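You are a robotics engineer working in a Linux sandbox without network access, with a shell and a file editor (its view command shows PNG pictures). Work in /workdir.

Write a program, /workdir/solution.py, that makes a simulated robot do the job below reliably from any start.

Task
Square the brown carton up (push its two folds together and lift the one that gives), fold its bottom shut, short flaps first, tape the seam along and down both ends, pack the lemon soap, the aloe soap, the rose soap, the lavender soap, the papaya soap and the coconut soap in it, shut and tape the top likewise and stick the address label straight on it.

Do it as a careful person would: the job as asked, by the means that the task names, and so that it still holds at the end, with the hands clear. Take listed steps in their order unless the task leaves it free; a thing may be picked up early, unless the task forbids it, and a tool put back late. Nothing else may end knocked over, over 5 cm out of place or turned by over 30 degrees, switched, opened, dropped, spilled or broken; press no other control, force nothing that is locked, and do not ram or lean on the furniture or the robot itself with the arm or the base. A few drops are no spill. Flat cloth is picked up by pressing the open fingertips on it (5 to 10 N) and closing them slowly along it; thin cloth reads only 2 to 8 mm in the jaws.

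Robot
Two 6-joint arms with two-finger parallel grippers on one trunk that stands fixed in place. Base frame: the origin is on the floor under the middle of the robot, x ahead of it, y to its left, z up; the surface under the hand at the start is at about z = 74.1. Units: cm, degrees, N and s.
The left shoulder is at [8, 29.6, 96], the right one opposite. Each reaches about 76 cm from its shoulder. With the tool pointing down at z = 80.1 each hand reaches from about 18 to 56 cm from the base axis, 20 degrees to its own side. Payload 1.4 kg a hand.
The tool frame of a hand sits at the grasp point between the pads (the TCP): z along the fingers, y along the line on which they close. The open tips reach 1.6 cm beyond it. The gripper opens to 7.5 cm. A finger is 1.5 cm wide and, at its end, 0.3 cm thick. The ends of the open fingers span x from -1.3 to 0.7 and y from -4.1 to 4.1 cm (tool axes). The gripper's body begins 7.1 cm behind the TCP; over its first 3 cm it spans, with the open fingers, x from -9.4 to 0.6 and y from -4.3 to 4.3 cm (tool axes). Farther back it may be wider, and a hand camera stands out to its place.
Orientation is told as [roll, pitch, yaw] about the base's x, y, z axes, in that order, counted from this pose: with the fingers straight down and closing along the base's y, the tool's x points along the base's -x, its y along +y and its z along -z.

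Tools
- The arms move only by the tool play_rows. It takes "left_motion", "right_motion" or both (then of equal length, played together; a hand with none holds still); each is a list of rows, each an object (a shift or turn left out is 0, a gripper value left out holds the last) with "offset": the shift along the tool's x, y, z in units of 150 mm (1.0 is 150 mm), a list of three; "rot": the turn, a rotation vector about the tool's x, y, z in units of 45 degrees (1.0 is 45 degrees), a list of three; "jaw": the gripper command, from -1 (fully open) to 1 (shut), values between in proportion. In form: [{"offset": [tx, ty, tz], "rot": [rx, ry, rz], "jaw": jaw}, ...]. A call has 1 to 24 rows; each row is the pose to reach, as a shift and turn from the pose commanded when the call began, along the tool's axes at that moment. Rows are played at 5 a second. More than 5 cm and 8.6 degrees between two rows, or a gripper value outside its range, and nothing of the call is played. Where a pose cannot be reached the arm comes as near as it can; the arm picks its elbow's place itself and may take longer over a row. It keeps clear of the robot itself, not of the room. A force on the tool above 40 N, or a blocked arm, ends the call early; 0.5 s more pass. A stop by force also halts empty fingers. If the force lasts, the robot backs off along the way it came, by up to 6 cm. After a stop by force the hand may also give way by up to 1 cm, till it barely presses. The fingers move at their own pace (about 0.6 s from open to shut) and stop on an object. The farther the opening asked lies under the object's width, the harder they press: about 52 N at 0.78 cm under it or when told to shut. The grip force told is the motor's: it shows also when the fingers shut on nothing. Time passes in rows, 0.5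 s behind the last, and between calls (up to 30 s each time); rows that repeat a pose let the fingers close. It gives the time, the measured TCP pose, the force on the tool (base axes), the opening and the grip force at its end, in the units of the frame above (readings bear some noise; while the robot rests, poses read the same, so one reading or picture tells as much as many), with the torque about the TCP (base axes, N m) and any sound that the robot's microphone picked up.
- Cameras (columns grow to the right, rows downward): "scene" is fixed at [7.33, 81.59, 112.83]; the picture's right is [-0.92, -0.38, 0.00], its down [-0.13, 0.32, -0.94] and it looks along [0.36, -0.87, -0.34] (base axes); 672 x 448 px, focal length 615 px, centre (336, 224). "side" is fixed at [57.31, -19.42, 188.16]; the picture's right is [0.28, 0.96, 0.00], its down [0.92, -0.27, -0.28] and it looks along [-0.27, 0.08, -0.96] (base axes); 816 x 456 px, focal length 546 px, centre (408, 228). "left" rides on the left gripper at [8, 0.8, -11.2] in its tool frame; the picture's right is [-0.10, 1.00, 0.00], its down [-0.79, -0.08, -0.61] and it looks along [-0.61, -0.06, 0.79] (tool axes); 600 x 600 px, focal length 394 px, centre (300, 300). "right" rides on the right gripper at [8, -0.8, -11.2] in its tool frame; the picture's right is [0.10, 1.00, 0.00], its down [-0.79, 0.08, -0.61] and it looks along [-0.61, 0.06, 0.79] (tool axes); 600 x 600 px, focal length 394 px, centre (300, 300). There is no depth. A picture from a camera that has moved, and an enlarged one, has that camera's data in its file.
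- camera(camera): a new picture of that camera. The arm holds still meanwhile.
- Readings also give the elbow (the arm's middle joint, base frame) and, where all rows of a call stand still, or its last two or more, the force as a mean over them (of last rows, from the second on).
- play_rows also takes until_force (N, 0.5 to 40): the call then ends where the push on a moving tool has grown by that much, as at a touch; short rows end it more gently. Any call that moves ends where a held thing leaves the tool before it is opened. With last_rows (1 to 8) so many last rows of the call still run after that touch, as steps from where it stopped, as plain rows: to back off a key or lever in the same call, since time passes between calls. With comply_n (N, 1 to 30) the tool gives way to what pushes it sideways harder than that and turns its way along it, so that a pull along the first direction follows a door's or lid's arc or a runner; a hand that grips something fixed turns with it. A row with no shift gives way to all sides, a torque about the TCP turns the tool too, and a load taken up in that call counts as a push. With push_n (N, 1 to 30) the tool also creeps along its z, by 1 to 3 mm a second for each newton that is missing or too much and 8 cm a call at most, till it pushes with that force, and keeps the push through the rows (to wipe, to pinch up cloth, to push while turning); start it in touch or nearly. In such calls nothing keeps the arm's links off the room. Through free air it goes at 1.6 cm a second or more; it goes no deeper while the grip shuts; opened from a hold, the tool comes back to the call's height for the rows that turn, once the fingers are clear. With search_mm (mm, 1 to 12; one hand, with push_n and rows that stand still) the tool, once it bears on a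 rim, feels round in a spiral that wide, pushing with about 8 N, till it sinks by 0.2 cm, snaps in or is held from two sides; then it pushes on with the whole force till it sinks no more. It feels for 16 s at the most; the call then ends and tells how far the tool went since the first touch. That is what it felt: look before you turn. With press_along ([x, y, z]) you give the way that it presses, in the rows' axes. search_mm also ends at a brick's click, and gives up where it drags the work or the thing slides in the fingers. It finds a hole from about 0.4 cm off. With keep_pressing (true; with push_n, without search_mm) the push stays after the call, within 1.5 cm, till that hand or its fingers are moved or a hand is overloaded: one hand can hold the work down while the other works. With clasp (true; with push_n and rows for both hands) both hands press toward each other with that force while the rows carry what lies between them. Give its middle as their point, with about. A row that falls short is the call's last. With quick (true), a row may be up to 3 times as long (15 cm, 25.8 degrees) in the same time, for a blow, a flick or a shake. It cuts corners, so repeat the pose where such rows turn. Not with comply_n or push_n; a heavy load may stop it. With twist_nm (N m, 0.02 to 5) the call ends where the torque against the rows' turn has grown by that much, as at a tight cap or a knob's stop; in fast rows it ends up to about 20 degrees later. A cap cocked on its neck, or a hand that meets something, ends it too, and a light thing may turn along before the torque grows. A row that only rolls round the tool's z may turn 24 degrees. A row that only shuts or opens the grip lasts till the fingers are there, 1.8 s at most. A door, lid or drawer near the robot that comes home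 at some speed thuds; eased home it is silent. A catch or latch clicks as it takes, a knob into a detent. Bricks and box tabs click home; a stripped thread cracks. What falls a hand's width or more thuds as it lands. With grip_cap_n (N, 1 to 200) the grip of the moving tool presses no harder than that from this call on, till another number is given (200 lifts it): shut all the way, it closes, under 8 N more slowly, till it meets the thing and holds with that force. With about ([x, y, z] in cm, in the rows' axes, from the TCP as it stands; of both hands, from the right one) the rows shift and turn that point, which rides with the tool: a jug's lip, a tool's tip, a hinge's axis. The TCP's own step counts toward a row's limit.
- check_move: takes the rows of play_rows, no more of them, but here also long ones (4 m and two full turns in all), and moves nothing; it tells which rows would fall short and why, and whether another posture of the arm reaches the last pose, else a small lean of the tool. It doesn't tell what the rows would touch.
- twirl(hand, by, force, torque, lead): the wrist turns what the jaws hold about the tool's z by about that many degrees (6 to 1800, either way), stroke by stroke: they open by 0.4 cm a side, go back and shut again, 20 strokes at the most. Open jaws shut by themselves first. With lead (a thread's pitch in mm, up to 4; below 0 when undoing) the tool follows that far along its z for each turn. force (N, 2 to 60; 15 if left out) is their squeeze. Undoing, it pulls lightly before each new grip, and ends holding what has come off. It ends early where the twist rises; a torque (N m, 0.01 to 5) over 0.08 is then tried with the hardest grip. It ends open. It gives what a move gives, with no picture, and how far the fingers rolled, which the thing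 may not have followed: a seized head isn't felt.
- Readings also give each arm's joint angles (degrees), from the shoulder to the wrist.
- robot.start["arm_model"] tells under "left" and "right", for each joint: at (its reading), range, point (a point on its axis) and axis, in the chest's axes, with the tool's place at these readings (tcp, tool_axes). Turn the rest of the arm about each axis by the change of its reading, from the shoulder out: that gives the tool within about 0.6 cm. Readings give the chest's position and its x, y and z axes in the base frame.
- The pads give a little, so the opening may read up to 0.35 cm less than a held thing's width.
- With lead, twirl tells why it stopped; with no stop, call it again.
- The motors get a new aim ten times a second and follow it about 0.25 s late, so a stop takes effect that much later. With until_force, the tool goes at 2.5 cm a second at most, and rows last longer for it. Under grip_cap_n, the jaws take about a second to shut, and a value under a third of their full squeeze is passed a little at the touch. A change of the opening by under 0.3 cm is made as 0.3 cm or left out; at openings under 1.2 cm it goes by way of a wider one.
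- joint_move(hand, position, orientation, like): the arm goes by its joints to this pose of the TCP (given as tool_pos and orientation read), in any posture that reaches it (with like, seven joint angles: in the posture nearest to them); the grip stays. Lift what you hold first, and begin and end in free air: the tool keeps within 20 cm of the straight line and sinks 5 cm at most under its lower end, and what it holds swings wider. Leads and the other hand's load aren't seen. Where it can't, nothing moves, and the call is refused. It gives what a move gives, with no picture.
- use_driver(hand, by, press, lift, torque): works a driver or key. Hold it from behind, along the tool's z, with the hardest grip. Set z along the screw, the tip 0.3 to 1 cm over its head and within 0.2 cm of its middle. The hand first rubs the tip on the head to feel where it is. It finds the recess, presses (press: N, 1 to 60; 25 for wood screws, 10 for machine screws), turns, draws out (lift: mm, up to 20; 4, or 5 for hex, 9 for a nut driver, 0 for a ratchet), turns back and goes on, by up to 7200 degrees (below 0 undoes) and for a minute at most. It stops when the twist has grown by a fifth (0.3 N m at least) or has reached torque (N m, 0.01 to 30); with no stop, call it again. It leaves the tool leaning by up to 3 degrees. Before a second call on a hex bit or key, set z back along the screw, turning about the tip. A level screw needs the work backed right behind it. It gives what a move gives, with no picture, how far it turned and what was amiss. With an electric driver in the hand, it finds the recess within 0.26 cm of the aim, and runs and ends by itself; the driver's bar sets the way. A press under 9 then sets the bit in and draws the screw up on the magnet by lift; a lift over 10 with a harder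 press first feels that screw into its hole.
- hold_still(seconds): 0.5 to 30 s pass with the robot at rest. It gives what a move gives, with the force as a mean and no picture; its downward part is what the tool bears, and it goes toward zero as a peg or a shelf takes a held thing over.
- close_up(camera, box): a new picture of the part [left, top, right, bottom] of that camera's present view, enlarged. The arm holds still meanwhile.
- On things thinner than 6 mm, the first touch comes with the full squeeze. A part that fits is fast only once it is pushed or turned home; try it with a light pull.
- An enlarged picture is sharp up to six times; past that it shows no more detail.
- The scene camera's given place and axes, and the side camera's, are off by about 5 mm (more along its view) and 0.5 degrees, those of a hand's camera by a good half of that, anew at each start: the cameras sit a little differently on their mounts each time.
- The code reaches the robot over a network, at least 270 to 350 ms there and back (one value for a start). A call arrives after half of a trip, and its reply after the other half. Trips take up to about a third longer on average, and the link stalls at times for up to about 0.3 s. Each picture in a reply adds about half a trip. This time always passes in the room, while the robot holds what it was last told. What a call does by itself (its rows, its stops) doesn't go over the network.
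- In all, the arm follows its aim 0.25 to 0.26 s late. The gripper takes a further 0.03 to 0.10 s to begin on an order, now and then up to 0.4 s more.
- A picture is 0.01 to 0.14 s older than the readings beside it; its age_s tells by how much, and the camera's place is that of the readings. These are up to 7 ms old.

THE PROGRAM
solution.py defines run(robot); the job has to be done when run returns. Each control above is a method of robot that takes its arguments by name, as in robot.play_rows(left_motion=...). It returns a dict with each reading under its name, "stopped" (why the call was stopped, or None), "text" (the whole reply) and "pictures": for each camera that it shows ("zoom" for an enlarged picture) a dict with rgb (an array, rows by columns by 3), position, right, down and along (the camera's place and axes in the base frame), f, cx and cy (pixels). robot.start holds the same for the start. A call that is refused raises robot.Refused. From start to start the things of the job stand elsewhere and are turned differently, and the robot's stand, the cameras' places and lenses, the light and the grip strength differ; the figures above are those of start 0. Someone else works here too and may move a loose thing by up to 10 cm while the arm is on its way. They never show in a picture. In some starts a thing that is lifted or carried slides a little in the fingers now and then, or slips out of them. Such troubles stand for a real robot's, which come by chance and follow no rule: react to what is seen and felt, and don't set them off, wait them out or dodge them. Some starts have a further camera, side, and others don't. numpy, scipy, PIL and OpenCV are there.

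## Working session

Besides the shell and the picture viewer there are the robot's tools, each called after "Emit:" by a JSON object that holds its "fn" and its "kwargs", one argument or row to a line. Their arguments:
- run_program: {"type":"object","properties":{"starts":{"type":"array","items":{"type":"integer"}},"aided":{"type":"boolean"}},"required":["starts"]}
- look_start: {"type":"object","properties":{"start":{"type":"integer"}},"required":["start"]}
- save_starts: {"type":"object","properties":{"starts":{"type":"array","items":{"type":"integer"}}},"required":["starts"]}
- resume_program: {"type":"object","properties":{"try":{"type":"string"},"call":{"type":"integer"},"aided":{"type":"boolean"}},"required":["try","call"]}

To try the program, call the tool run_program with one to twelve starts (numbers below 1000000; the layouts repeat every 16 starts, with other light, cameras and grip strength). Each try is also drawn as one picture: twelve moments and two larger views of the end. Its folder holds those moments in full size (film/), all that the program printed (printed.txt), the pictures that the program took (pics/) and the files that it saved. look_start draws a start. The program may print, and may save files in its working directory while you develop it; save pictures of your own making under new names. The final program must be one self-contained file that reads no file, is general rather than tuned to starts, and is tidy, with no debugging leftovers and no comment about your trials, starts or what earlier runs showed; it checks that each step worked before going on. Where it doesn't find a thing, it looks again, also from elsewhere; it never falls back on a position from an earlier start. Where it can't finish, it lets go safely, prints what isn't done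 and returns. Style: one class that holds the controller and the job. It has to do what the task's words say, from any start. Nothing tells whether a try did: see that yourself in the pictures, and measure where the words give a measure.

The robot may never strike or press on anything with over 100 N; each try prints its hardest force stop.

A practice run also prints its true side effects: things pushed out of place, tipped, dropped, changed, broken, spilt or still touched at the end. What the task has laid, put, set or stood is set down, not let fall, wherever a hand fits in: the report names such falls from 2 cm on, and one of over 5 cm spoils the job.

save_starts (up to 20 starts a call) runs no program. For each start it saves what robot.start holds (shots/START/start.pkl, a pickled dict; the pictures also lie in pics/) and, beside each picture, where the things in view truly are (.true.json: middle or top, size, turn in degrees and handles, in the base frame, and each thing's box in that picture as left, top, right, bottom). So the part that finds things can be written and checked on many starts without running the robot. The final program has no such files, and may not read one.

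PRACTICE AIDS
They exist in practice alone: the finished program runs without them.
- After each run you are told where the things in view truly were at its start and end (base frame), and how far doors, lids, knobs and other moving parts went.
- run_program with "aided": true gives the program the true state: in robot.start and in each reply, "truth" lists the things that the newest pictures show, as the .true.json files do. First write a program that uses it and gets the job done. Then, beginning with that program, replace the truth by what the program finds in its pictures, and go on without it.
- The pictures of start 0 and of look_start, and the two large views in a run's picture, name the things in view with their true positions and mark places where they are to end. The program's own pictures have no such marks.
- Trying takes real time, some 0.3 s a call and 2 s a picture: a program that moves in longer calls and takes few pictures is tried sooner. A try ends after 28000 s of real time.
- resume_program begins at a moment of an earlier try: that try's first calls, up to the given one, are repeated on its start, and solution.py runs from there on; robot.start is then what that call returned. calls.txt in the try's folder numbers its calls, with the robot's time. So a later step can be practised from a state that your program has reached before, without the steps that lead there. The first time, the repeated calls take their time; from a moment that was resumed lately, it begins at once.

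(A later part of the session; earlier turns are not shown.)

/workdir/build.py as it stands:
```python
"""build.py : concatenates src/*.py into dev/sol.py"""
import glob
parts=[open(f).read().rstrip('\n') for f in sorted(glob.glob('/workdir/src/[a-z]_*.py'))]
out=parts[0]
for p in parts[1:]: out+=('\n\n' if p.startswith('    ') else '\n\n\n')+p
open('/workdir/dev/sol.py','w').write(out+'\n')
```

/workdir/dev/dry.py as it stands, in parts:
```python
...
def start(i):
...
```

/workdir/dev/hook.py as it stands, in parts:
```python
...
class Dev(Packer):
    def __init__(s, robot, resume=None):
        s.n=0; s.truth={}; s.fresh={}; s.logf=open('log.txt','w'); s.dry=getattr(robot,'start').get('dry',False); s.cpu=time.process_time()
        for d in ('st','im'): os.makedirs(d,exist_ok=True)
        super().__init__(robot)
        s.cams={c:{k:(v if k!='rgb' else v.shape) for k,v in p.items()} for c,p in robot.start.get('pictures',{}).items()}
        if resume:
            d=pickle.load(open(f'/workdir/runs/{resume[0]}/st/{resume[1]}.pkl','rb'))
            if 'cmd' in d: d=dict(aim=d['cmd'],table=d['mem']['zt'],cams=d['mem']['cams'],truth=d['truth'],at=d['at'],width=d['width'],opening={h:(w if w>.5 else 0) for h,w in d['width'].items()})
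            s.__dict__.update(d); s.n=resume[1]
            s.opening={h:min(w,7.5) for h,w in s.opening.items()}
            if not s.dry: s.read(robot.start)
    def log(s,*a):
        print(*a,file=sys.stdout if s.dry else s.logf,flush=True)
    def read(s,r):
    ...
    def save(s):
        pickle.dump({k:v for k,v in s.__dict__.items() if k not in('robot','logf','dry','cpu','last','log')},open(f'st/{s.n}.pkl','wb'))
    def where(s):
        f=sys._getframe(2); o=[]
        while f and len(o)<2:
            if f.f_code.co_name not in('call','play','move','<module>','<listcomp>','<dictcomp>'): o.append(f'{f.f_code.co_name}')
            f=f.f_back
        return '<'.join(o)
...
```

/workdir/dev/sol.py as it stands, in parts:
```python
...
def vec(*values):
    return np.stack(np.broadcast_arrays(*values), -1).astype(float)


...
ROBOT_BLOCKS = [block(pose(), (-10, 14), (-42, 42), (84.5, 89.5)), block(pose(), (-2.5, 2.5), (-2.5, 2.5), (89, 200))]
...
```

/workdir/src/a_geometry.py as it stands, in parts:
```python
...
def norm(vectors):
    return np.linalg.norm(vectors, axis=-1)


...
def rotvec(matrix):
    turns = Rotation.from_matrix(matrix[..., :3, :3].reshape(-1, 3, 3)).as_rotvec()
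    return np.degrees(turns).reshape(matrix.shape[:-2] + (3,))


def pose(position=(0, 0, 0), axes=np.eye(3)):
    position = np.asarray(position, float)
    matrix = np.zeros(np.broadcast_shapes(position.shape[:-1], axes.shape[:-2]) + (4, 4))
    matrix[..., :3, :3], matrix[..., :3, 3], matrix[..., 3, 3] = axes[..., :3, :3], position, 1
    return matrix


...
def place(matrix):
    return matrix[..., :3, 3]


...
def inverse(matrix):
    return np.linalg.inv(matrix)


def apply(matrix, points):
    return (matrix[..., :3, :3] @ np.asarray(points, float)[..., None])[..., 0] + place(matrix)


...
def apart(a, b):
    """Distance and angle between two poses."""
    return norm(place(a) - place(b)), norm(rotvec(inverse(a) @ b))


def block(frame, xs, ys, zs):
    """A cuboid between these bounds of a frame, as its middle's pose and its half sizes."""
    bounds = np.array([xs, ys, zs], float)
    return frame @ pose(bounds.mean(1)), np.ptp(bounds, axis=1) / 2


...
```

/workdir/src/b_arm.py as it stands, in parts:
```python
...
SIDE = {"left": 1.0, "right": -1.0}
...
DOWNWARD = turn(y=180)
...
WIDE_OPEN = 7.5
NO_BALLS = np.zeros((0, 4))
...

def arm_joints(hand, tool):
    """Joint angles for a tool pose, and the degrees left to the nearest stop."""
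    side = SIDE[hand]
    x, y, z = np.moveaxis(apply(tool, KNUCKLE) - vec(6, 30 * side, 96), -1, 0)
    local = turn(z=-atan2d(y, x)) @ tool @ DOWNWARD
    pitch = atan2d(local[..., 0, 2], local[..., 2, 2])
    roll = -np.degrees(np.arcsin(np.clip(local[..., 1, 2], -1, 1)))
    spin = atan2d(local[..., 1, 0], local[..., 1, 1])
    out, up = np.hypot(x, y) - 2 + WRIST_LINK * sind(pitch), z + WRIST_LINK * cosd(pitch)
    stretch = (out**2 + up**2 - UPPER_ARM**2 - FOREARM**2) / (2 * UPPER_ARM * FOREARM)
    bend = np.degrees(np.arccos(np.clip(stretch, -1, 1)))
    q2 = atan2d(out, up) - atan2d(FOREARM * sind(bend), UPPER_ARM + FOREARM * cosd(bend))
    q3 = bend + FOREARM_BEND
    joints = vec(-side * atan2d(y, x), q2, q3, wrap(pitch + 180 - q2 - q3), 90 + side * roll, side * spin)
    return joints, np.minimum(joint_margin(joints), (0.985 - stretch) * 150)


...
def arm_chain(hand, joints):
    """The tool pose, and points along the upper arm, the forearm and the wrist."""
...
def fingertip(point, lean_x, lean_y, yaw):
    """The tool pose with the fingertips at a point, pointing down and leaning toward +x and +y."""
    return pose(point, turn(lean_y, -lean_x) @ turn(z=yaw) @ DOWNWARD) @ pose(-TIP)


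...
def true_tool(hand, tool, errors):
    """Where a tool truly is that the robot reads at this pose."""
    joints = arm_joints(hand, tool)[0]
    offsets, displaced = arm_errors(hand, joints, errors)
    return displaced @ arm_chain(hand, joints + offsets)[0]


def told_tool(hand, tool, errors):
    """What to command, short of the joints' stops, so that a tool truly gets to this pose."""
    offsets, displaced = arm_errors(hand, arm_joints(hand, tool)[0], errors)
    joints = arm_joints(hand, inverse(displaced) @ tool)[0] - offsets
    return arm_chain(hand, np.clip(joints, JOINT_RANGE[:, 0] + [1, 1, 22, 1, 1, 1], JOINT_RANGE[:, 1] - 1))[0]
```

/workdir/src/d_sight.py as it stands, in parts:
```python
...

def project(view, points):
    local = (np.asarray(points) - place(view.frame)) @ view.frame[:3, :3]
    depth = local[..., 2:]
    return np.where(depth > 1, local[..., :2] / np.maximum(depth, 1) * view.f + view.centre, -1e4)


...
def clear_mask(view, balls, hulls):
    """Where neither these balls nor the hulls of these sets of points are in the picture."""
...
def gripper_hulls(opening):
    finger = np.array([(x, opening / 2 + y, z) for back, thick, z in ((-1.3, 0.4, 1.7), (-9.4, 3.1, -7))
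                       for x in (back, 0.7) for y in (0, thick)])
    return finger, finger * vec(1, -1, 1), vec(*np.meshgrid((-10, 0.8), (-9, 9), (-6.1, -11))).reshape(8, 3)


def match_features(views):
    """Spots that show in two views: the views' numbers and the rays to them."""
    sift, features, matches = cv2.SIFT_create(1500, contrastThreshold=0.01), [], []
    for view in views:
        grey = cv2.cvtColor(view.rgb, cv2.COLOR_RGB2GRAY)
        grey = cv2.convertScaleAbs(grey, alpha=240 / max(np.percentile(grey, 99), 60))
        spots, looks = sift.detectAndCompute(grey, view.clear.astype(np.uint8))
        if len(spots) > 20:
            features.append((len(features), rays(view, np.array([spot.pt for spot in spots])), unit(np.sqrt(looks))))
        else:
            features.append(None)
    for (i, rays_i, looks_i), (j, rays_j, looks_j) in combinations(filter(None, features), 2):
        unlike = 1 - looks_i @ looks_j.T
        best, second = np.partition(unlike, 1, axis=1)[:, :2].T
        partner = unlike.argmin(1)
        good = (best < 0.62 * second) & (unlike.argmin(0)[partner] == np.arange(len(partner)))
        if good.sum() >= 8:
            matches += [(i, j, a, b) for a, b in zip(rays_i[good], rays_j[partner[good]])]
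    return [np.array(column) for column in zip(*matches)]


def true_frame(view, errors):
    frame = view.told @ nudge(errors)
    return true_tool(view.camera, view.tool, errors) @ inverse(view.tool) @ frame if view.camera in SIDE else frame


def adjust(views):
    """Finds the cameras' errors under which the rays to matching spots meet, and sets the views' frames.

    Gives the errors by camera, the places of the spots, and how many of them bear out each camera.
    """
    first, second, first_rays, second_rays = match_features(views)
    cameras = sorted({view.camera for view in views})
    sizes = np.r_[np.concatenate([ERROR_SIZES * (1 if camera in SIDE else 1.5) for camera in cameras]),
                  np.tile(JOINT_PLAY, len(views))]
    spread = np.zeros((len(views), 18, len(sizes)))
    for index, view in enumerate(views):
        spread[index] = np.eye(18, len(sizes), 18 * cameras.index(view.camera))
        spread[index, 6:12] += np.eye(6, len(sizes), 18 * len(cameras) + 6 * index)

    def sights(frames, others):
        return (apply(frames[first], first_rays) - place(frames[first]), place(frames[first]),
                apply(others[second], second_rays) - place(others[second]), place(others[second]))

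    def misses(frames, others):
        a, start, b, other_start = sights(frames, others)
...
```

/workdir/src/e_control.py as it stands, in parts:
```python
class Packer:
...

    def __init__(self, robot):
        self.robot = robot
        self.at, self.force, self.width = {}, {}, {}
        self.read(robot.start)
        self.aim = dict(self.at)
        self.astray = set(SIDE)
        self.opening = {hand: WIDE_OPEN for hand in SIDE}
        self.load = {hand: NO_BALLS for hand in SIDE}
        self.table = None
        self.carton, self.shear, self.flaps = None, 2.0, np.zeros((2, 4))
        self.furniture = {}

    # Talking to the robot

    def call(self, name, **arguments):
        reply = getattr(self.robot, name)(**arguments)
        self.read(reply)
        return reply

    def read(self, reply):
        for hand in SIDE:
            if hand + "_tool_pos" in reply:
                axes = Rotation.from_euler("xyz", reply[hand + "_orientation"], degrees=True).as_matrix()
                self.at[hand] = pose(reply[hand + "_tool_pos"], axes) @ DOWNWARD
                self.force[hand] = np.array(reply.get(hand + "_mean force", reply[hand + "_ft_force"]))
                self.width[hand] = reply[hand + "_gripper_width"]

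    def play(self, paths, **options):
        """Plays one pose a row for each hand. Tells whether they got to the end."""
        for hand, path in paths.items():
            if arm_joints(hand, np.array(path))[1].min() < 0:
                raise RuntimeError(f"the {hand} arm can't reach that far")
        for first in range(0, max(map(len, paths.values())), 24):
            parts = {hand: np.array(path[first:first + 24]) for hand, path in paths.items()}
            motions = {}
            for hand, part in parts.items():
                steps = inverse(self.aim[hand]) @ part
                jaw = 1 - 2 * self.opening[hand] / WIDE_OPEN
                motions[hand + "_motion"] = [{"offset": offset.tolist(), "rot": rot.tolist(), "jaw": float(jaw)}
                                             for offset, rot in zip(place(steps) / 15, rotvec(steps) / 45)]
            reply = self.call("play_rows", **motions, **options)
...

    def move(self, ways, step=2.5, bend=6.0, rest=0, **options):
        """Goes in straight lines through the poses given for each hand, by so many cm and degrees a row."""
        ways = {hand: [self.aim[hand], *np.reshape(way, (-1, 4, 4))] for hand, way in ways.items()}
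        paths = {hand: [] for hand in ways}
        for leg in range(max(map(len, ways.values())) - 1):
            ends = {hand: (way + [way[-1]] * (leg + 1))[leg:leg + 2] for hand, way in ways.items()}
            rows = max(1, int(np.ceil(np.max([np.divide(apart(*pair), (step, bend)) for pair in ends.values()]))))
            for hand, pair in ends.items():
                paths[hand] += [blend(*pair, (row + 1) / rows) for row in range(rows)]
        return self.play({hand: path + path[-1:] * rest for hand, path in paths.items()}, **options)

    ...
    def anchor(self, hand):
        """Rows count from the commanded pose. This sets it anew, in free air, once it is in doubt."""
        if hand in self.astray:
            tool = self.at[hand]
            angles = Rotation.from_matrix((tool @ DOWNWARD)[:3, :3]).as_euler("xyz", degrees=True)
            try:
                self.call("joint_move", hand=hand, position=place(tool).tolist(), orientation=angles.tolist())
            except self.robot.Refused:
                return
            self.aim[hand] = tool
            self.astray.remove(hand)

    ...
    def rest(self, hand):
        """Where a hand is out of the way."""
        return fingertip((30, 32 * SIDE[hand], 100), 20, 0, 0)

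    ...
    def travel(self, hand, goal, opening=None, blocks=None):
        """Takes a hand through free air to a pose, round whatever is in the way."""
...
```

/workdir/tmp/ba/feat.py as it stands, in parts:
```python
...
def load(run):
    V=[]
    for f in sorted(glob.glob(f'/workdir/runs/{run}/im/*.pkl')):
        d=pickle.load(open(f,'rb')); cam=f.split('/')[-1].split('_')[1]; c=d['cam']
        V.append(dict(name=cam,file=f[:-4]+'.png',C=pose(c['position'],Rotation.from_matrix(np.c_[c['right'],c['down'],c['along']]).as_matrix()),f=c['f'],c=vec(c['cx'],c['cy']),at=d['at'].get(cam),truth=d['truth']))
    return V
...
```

```bash
cd /workdir && python3 - <<'E'
import re
p='src/e_control.py'; s=open(p).read()
a=s.index('    def __init__'); b=s.index('    def move(')
s=s[:a]+'''    def __init__(self, robot):
        self.robot = robot
        self.fixed = {name: picture for name, picture in robot.start["pictures"].items() if name not in SIDE}
        self.errors = {camera: np.zeros(18) for camera in (*SIDE, *self.fixed)}
        self.reading, self.at, self.force, self.width = {}, {}, {}, {}
        self.read(robot.start)
        self.command, self.aim, self.astray = dict(self.reading), dict(self.at), set(SIDE)
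        self.mount = {hand: inverse(self.reading[hand]) @ told_frame(robot.start["pictures"][hand]) for hand in SIDE}
        self.opening = {hand: WIDE_OPEN for hand in SIDE}
        self.load = {hand: NO_BALLS for hand in SIDE}
        self.table = None
        self.carton, self.shear, self.flaps = None, 2.0, np.zeros((2, 4))
        self.furniture = {}

    # Talking to the robot. Readings and commands are as the motors have them; "at" and "aim" are the true poses.

    def call(self, name, **arguments):
        reply = getattr(self.robot, name)(**arguments)
        self.read(reply)
        return reply

    def read(self, reply):
        for hand in SIDE:
            if hand + "_tool_pos" in reply:
                axes = Rotation.from_euler("xyz", reply[hand + "_orientation"], degrees=True).as_matrix()
                self.reading[hand] = pose(reply[hand + "_tool_pos"], axes) @ DOWNWARD
                self.at[hand] = true_tool(hand, self.reading[hand], self.errors[hand])
                self.force[hand] = np.array(reply.get(hand + "_mean force", reply[hand + "_ft_force"]))
                self.width[hand] = reply[hand + "_gripper_width"]

    def play(self, paths, **options):
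        """Plays one pose a row for each hand. Tells whether they got to the end."""
        for hand, path in paths.items():
            if arm_joints(hand, np.array(path))[1].min() < -10:
                raise RuntimeError(f"the {hand} arm can't reach that far")
        for first in range(0, max(map(len, paths.values())), 24):
            parts = {hand: told_tool(hand, np.array(path[first:first + 24]), self.errors[hand]) for hand, path in paths.items()}
            motions = {}
            for hand, part in parts.items():
                steps = inverse(self.command[hand]) @ part
                jaw = 1 - 2 * self.opening[hand] / WIDE_OPEN
                motions[hand + "_motion"] = [{"offset": offset.tolist(), "rot": rot.tolist(), "jaw": float(jaw)}
                                             for offset, rot in zip(place(steps) / 15, rotvec(steps) / 45)]
            reply = self.call("play_rows", **motions, **options)
            short = re.findall(r"(left|right) hand out of reach\\D*(\\d+)", reply["text"])
            for hand, part in parts.items():
                self.note_command(hand, self.reading[hand] if reply["stopped"] else part[int(short[0][1]) - 1 if short else -1])
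            if reply["stopped"] or short:
                self.astray.update(paths if reply["stopped"] else dict(short))
                return False
        return True

    def note_command(self, hand, tool):
        self.command[hand], self.aim[hand] = tool, true_tool(hand, tool, self.errors[hand])

'''+s[b:]
s=s.replace('''            tool = self.at[hand]
            angles''','''            tool = self.reading[hand]
            angles''').replace('''            self.aim[hand] = tool
            self.astray''','''            self.note_command(hand, tool)
            self.astray''')
open(p,'w').write(s)
p='src/d_sight.py'; s=open(p).read()
s=s.replace('''def project(''','''def told_frame(picture):
    axes = np.c_[picture["right"], picture["down"], picture["along"]]
    return pose(picture["position"], Rotation.from_matrix(axes).as_matrix())


def project(''',1)
s=s.replace('''    for view in views:
        grey =''','''    for index, view in enumerate(views):
        grey =''').replace("features.append((len(features), ","features.append((index, ").replace('''        else:
            features.append(None)
''','').replace("combinations(filter(None, features), 2)","combinations(features, 2)")
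open(p,'w').write(s)
p='src/b_arm.py'; s=open(p).read()
s=s.replace('''

def arm_joints''','''
SURVEY_POSTURES = np.array([
    [25, 15, 85, 65, 45, 100], [60, -30, 100, 70, 85, 90], [25, -5, 120, 65, 110, 100], [45, -35, 125, 40, 105, 20],
    [20, -35, 120, 70, 90, 0], [-15, 15, 120, 70, 40, -10], [-45, -5, 115, 75, 60, -95], [40, 20, 105, 65, 130, -75],
    [70, -35, 110, 70, 130, -90], [65, -15, 85, 70, 120, -95], [10, -5, 105, 75, 135, -95], [-15, 5, 95, 65, 120, -90],
    [-5, -25, 110, 70, 125, -90]], float)


def arm_joints''',1).replace("]])\n\nSURVEY","]])\nSURVEY")
open(p,'w').write(s)
E
cat > src/f_survey.py <<'E'
    # Looking

    def see(self, camera, target=None, radius=22):
        """A new view. That of a fixed camera is enlarged round the target."""
        if camera in SIDE:
            picture = self.call("camera", camera=camera)["pictures"][camera]
        else:
            whole = self.view(camera, self.fixed[camera])
            size = vec(*whole.rgb.shape[1::-1])
            half = size * min(0.5, whole.f * radius / norm(target - place(whole.frame)) / size[1])
            middle = np.clip(project(whole, target), half, size - half)
            box = np.r_[middle - half, middle + half].astype(int).tolist()
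            picture = self.call("close_up", camera=camera, box=box)["pictures"]["zoom"]
        return self.view(camera, picture)

    def view(self, camera, picture):
        view = SimpleNamespace(camera=camera, rgb=np.ascontiguousarray(picture["rgb"], np.uint8), f=picture["f"],
                               centre=vec(picture["cx"], picture["cy"]) - 0.5, told=told_frame(picture),
                               tool=self.reading.get(camera))
        view.frame = true_frame(view, self.errors[camera])
        balls = np.concatenate([np.c_[self.balls(hand)[:2]] + vec(0, 0, 0, 0.8) for hand in SIDE if hand != camera])
        hulls = [apply(self.at[camera], points) for points in gripper_hulls(self.width[camera])] if camera in SIDE else []
        view.clear = clear_mask(view, balls, hulls)
        return view

    def survey(self):
        """Looks the table over from many postures. That also shows how far the readings are off."""
        low = min(place(tool)[2] for tool in self.at.values())
        unknown = [block(pose(), (0, 150), (-150, 150), (0, min(88, low - 6))), block(pose(), (46, 150), (-45, 45), (0, 104))]
        views = []
        self.travel("left", self.rest("left"), 0, ROBOT_BLOCKS + unknown)
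        for hand in ("right", "left"):
            for tool in arm_chain(hand, SURVEY_POSTURES)[0]:
                self.travel(hand, tool, 0, ROBOT_BLOCKS + unknown)
                views.append(self.see(hand))
        views += [self.see(camera, vec(48, -5, 80), 40) for camera in self.fixed]
        self.errors, spots, support = adjust(views)
        self.log(support, *[f"\n{camera} {errors.round(2).tolist()}" for camera, errors in self.errors.items()])
        for hand in SIDE:
            self.at[hand] = true_tool(hand, self.reading[hand], self.errors[hand])
            self.note_command(hand, self.command[hand])
        return views, spots
E
python3 - <<'E'
p='/workdir/dev/hook.py'; s=open(p).read()
a=s.index("        super().__init__(robot)"); b=s.index("    def log(")
s=s[:a]+'''        if resume:
            s.robot=robot; s.__dict__.update(pickle.load(open(f'/workdir/runs/{resume[0]}/st/{resume[1]}.pkl','rb'))); s.n=resume[1]
            s.fixed=pickle.load(open(f'/workdir/runs/{resume[0]}/st/fixed.pkl','rb'))
            if not s.dry: s.read(robot.start)
        else: super().__init__(robot)
        pickle.dump(s.fixed,open('st/fixed.pkl','wb'))
        s.cams={c:{k:(v if k!='rgb' else v.shape) for k,v in p.items()} for c,p in s.fixed.items()}
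'''+s[b:]
s=s.replace("('robot','logf','dry','cpu','last','log')","('robot','logf','dry','cpu','last','log','fixed')")
open(p,'w').write(s)
E
cat > dev/exp.py <<'E'
from hook import *
def run(robot):
    s=Dev(robot)
    t=time.time(); views,spots=s.survey(); s.log('took',time.time()-t,time.process_time()-s.cpu)
    pickle.dump((views,spots,s.errors,s.truth),open('survey.pkl','wb')); s.save()
E
cat > tmp/t_adj.py <<'E'
import sys,pickle,time; sys.path.insert(0,'/workdir/dev'); sys.path.insert(0,'/workdir/tmp/ba')
from hook import *
import feat
V=feat.load(sys.argv[1]); np.set_printoptions(precision=2)
for part in (V[0:52:2]+V[52:],V[1:52:2]+V[52:53]):
    views=[]
    for v in part:
        w=SimpleNamespace(camera=v['name'],rgb=cv2.imread(v['file'])[:,:,::-1].copy(),f=v['f'],centre=v['c']-.5,told=v['C'],frame=v['C'],tool=v['at'])
        w.clear=clear_mask(w,NO_BALLS,[apply(v['at'],p) for p in gripper_hulls(7.5)] if v['at'] is not None else []); views.append(w)
    t=time.time(); e,sp,su=adjust(views); print(time.time()-t,su,len(sp))
    for k in e: print(k,e[k] if k in SIDE else e[k][:6])
    for h in SIDE:
        T=fingertip((40,0,85),10,-20*SIDE[h],0); U=true_tool(h,T,e[h]); print(place(U)-place(T),rotvec(U@inverse(T)),apart(T,told_tool(h,U,e[h])))
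E
python3 tmp/t_adj.py 053_start9;python3 tmp/t_adj.py 053_start2
```

```text
4.308752775192261 {'left': 3010, 'right': 3620, 'scene': 159, 'side': 417} 3603
left [-0.11  0.05 -0.23  0.16 -0.01  0.08  0.05  0.15  0.16 -2.53  0.6  -2.03 -0.99 -0.42 -0.07  0.24 -0.47 -0.04]
right [ 0.14  0.25 -0.82  0.12  0.21  0.09 -0.02  0.2  -0.19  2.06  0.48  0.1   0.56 -0.08 -0.55  0.   -0.5  -0.02]
scene [ 0.05 -0.14  0.14  0.33  0.12 -0.07]
side [-0.01 -0.02  0.15 -0.13 -0.23  0.36]
[-0.26 -0.51 -0.39] [ 0.32 -2.8  -1.71] (0.008897450668683533, 0.02209130732454801)
[-0.06 -0.78 -0.88] [-2.01  1.51 -0.32] (0.012866255960559392, 0.027780788829747303)
4.644810438156128 {'left': 4361, 'right': 5857, 'scene': 250} 5234
left [-0.12  0.02 -0.22  0.15  0.02  0.1   0.06  0.38  0.02 -2.52  0.65 -2.2  -0.84 -0.35 -0.12  0.1  -0.39 -0.06]
right [ 0.12  0.19 -0.81  0.06  0.22  0.11  0.07  0.1  -0.24  2.08  0.5   0.3   0.66 -0.12 -0.49 -0.05 -0.15  0.07]
scene [ 0.01 -0.14  0.33  0.29  0.23  0.28]
[-0.11 -0.48 -0.53] [ 0.32 -2.71 -1.89] (0.008287056287103625, 0.02104646059063959)
[-0.07 -0.7  -0.96] [-1.98  1.81 -0.34] (0.01359535404330882, 0.02928269539720849)
4.365102291107178 {'left': 3356, 'right': 3927, 'scene': 184, 'side': 351} 3909
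left [ 0.   -0.03 -0.56  0.13 -0.02 -0.06 -0.21  0.28 -0.51  0.16 -1.57  3.25  0.12  0.73 -0.13  0.15 -0.92  0.21]
right [-0.09  0.03 -0.38  0.02 -0.18 -0.11 -0.48 -0.08 -0.35 -1.78 -3.43 -0.85 -0.76 -0.06 -0.01 -0.28 -0.57 -0.48]
scene [ 0.11 -0.06  0.07 -0.13 -0.11  0.06]
side [-0.06 -0.04  0.33  0.    0.13  0.05]
[0.17 0.5  0.22] [-1.18  1.48  2.94] (0.0031980123676972495, 0.010651781488998967)
[-0.21  0.33  0.48] [ 2.98 -0.42  0.98] (0.007881049679197696, 0.02088372604696027)
4.12627387046814 {'left': 3957, 'right': 4649, 'scene': 152} 4379
left [ 0.03 -0.01 -0.52  0.08 -0.05 -0.09 -0.24  0.3  -0.51  0.17 -1.59  3.28  0.12  0.46  0.03  0.26 -0.77  0.24]
right [-0.1   0.07 -0.47  0.02 -0.13 -0.07 -0.5  -0.15 -0.01 -1.97 -3.49 -0.86 -0.6  -0.22  0.07 -0.26 -0.49 -0.5 ]
scene [ 0.08  0.02  0.04 -0.12 -0.07  0.07]
[0.16 0.28 0.21] [-1.06  1.69  3.02] (0.00314216386909631, 0.010514137296308002)
[-0.14  0.11  0.43] [ 3.01 -0.24  0.98] (0.006976222688326174, 0.019961822953277128)
```

Emit:
{"fn": "run_program", "kwargs": {
  "starts": [4,8],
  "aided": true
}}

```text
start 4: the program ran to its end; ended at 92 s after 57 calls; force stops 0; side effects: none; picture: runs/055_start4/film.png
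truly, at the start (base frame, cm): brown carton middle [26.9, 0.6, 75.4], turned -80.0 degrees; lemon soap middle [45.7, 28.5, 77.9], turned 75.0 degrees; brown carton inside top [22.5, -0.2, 83.6], turned -80.0 degrees; aloe soap middle [48.0, 37.5, 77.9], turned 75.0 degrees; rose soap middle [35.2, 31.2, 77.9], turned 75.0 degrees; lavender soap middle [37.6, 40.3, 77.9], turned 75.0 degrees; papaya soap middle [24.8, 34.0, 77.9], turned 75.0 degrees; coconut soap middle [27.2, 43.0, 77.9], turned 75.0 degrees; address label middle [41.1, -50.8, 83.8], turned -84.0 degrees; brown carton left wall middle [26.4, 3.5, 76.1], turned to 2.0 degrees (shut 90.0, open 0.0); soap board middle [37.0, 35.6, 75.8], turned 75.0 degrees; brown carton left top flap middle [35.0, 5.0, 76.1], turned to 0.0 degrees (shut 90.0, open 0.0); brown carton left bottom flap middle [17.8, 2.1, 76.1], turned to 0.0 degrees (shut 90.0, open 0.0); brown carton front top flap middle [35.9, 2.1, 75.4], turned to 0.0 degrees (shut 90.0, open 0.0); brown carton front bottom flap middle [17.9, -1.0, 75.4], turned to 0.0 degrees (shut 90.0, open 0.0); brown carton back wall middle [29.6, -15.2, 76.3], turned to 178.0 degrees (shut 90.0, open 0.0)
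truly, at the end (base frame, cm): brown carton middle [26.9, 0.6, 75.4], turned -80.0 degrees; lemon soap middle [45.7, 28.5, 77.9], turned 75.0 degrees; brown carton inside top [22.5, -0.2, 83.6], turned -80.0 degrees; aloe soap middle [48.0, 37.5, 77.9], turned 75.0 degrees; rose soap middle [35.2, 31.2, 77.9], turned 75.0 degrees; lavender soap middle [37.6, 40.3, 77.9], turned 75.0 degrees; papaya soap middle [24.8, 34.0, 77.9], turned 75.0 degrees; coconut soap middle [27.2, 43.0, 77.9], turned 75.0 degrees; address label middle [41.1, -50.8, 83.8], turned -84.0 degrees; red tape gun middle [37.9, -37.1, 79.2], turned 6.0 degrees; label feeder middle [43.7, -50.5, 80.1], turned -84.0 degrees; packing tool board middle [38.9, -44.6, 75.8], turned -84.0 degrees; soap board middle [37.0, 35.6, 75.8], turned 75.0 degrees; brown carton right bottom flap middle [21.5, -19.6, 75.7], turned to -0.0 degrees (shut 90.0, open 0.0)
truly, parts that move: brown carton left wall turns from 90 (shut) to 0 (open) degrees: 2 at the start, 2 to 2 on the way, 2 at the end; brown carton left top flap turns from 90 (shut) to 0 (open) degrees: 0 at the start, 0 to 0 on the way, 0 at the end; brown carton left bottom flap turns from 90 (shut) to 0 (open) degrees: 0 at the start, 0 to 0 on the way, 0 at the end; brown carton front top flap turns from 90 (shut) to 0 (open) degrees: 0 at the start, 0 to 0 on the way, 0 at the end; brown carton front bottom flap turns from 90 (shut) to 0 (open) degrees: 0 at the start, 0 to 0 on the way, 0 at the end; brown carton back wall turns from 90 (shut) to 0 (open) degrees: 178 at the start, 178 to 178 on the way, 178 at the end; brown carton back top flap turns from 90 (shut) to 0 (open) degrees: 0 at the start, 0 to 0 on the way, 0 at the end; brown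 carton back bottom flap turns from 90 (shut) to 0 (open) degrees: 0 at the start, 0 to 0 on the way, 0 at the end

start 8: the program ran to its end; ended at 88 s after 57 calls; force stops 0; side effects: none; picture: runs/055_start8/film.png
truly, at the start (base frame, cm): brown carton middle [44.8, 3.8, 73.8], turned -92.0 degrees; lemon soap middle [54.9, 39.3, 76.1], turned -79.0 degrees; brown carton inside top [40.3, 3.9, 81.9], turned -92.0 degrees; aloe soap middle [56.7, 30.8, 76.1], turned -79.0 degrees; rose soap middle [64.6, 41.3, 76.1], turned -79.0 degrees; lavender soap middle [66.4, 32.8, 76.1], turned -79.0 degrees; papaya soap middle [74.3, 43.2, 76.1], turned -79.0 degrees; coconut soap middle [76.1, 34.7, 76.1], turned -79.0 degrees; address label middle [47.0, -47.2, 82.2], turned -92.0 degrees; brown carton front bottom flap middle [35.7, 4.1, 73.8], turned to 0.0 degrees (shut 90.0, open 0.0); brown carton left bottom flap middle [36.2, 7.1, 74.4], turned to 0.0 degrees (shut 90.0, open 0.0); brown carton back bottom flap middle [35.1, -11.9, 74.7], turned to 0.0 degrees (shut 90.0, open 0.0); brown carton right bottom flap middle [35.4, -14.9, 74.0], turned to -0.0 degrees (shut 90.0, open 0.0); brown carton left wall middle [44.9, 6.8, 74.4], turned to 2.0 degrees (shut 90.0, open 0.0); brown carton back wall middle [44.2, -12.2, 74.7], turned to 178.0 degrees (shut 90.0, open 0.0); brown carton right wall middle [44.1, -15.2, 74.0], turned to 2.0 degrees (shut 90.0, open 0.0)
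truly, at the end (base frame, cm): lemon soap middle [54.9, 39.3, 76.1], turned -79.0 degrees; brown carton inside top [40.3, 3.9, 81.9], turned -92.0 degrees; aloe soap middle [56.7, 30.8, 76.1], turned -79.0 degrees; rose soap middle [64.6, 41.3, 76.1], turned -79.0 degrees; lavender soap middle [66.4, 32.8, 76.1], turned -79.0 degrees; papaya soap middle [74.3, 43.2, 76.1], turned -79.0 degrees; coconut soap middle [76.1, 34.7, 76.1], turned -79.0 degrees; address label middle [47.0, -47.2, 82.2], turned -92.0 degrees; label feeder middle [49.6, -47.3, 78.4], turned -92.0 degrees; red tape gun middle [45.9, -33.2, 77.6], turned -2.0 degrees; packing tool board middle [45.8, -40.8, 74.1], turned -92.0 degrees
truly, parts that move: brown carton front bottom flap turns from 90 (shut) to 0 (open) degrees: 0 at the start, 0 to 0 on the way, 0 at the end; brown carton left bottom flap turns from 90 (shut) to 0 (open) degrees: 0 at the start, 0 to 0 on the way, 0 at the end; brown carton back bottom flap turns from 90 (shut) to 0 (open) degrees: 0 at the start, 0 to 0 on the way, 0 at the end; brown carton right bottom flap turns from 90 (shut) to 0 (open) degrees: -0 at the start, -0 to -0 on the way, -0 at the end; brown carton left wall turns from 90 (shut) to 0 (open) degrees: 2 at the start, 2 to 2 on the way, 2 at the end; brown carton back wall turns from 90 (shut) to 0 (open) degrees: 178 at the start, 178 to 178 on the way, 178 at the end; brown carton right wall turns from 90 (shut) to 0 (open) degrees: 2 at the start, 2 to 2 on the way, 2 at the end; brown carton left top flap turns from 90 (shut) to 0 (open) degrees: 0 at the start, 0 to 0 on the way, 0 at the end
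```

```bash
cd /workdir && for d in runs/055*; do grep -v '^#.*w0.0 $' $d/log.txt | cut -c1-200; done; cat > dev/vs.py <<'E'
"""helpers to look at views offline"""
import sys,glob,pickle,time; sys.path.insert(0,'/workdir/dev')
from hook import *
def sheet(ims,cols,w,out='/workdir/tmp/m.png'):
    ims=[cv2.resize(i if i.ndim==3 else np.dstack([i]*3),(w,int(i.shape[0]*w/i.shape[1])),interpolation=cv2.INTER_AREA) for i in ims]; rows=[]
    for k in range(0,len(ims),cols):
        r=np.zeros((max(i.shape[0] for i in ims[k:k+cols]),cols*w,3),np.uint8)
        for j,i in enumerate(ims[k:k+cols]): r[:i.shape[0],j*w:j*w+w]=i
        rows.append(r)
    cv2.imwrite(out,np.vstack(rows)[:,:,::-1])
def masked(v): return np.where(v.clear[...,None],v.rgb,v.rgb//2+np.uint8([0,0,60]))
E
python3 - <<'E'
import sys; sys.path.insert(0,'/workdir/dev')
from vs import *
V=pickle.load(open('runs/055_start8/survey.pkl','rb'))[0]; sheet([masked(v) for v in V],7,280)
E
```

```text
#1 joint_move 
#3 joint_move 
{'left': 1807, 'right': 1981, 'scene': 20, 'side': 390} 
left [0.13, 0.14, -0.03, -0.16, 0.05, -0.02, 0.05, 0.28, -0.53, -0.2, -0.14, -0.62, -0.51, 0.07, 0.07, 0.05, -0.39, -0.05] 
right [-0.03, 0.04, -0.23, 0.17, 0.22, 0.19, -0.03, 0.42, 0.19, 1.66, 0.31, 0.89, 0.33, 0.09, -0.06, -0.01, -0.77, -0.03] 
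scene [0.02, -0.02, 0.25, 0.03, 0.02, -0.04, 0.0, 0.0, 0.0, 0.0, 0.0, 0.0, 0.0, 0.0, 0.0, 0.0, 0.0, 0.0] 
side [0.05, -0.04, 0.19, 0.0, 0.21, 0.13, 0.0, 0.0, 0.0, 0.0, 0.0, 0.0, 0.0, 0.0, 0.0, 0.0, 0.0, 0.0]
took 65.28516817092896 7.212224099
#1 joint_move 
#3 joint_move 
{'left': 2364, 'right': 1771, 'scene': 241, 'side': 198} 
left [0.18, 0.24, 0.39, 0.01, 0.07, -0.04, 0.26, 0.21, 0.22, 1.39, 2.42, 0.59, 0.43, -0.12, -0.18, 0.08, -0.93, -0.26] 
right [-0.06, -0.12, -0.56, 0.22, 0.0, 0.06, 0.13, -0.22, -0.08, -2.39, 0.44, 2.28, -1.13, -0.08, -0.13, 0.3, -0.31, 0.13] 
scene [0.16, -0.06, 0.6, -0.06, 0.15, 0.33, 0.0, 0.0, 0.0, 0.0, 0.0, 0.0, 0.0, 0.0, 0.0, 0.0, 0.0, 0.0] 
side [0.09, -0.04, -0.22, 0.04, -0.04, 0.01, 0.0, 0.0, 0.0, 0.0, 0.0, 0.0, 0.0, 0.0, 0.0, 0.0, 0.0, 0.0]
took 62.80099153518677 7.537460888
```

View /workdir/tmp/m.png

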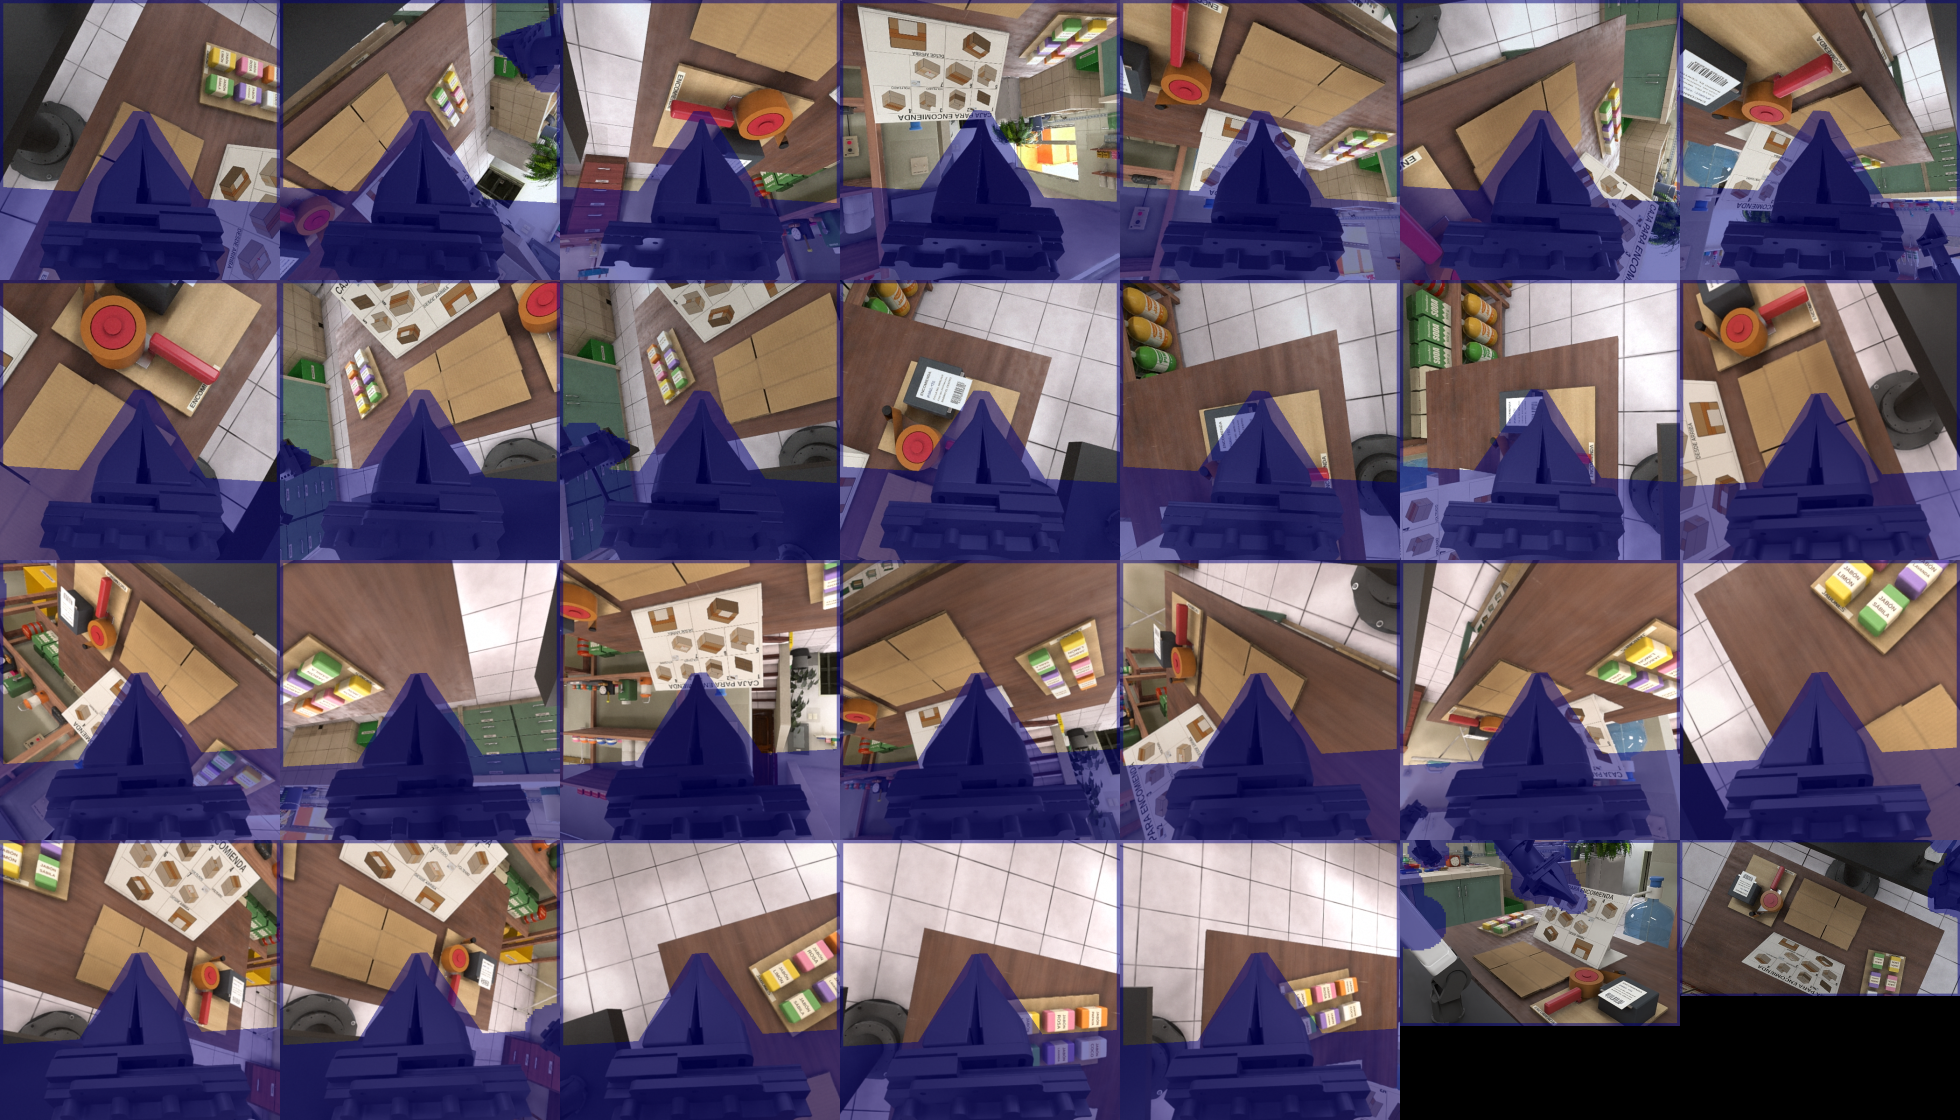

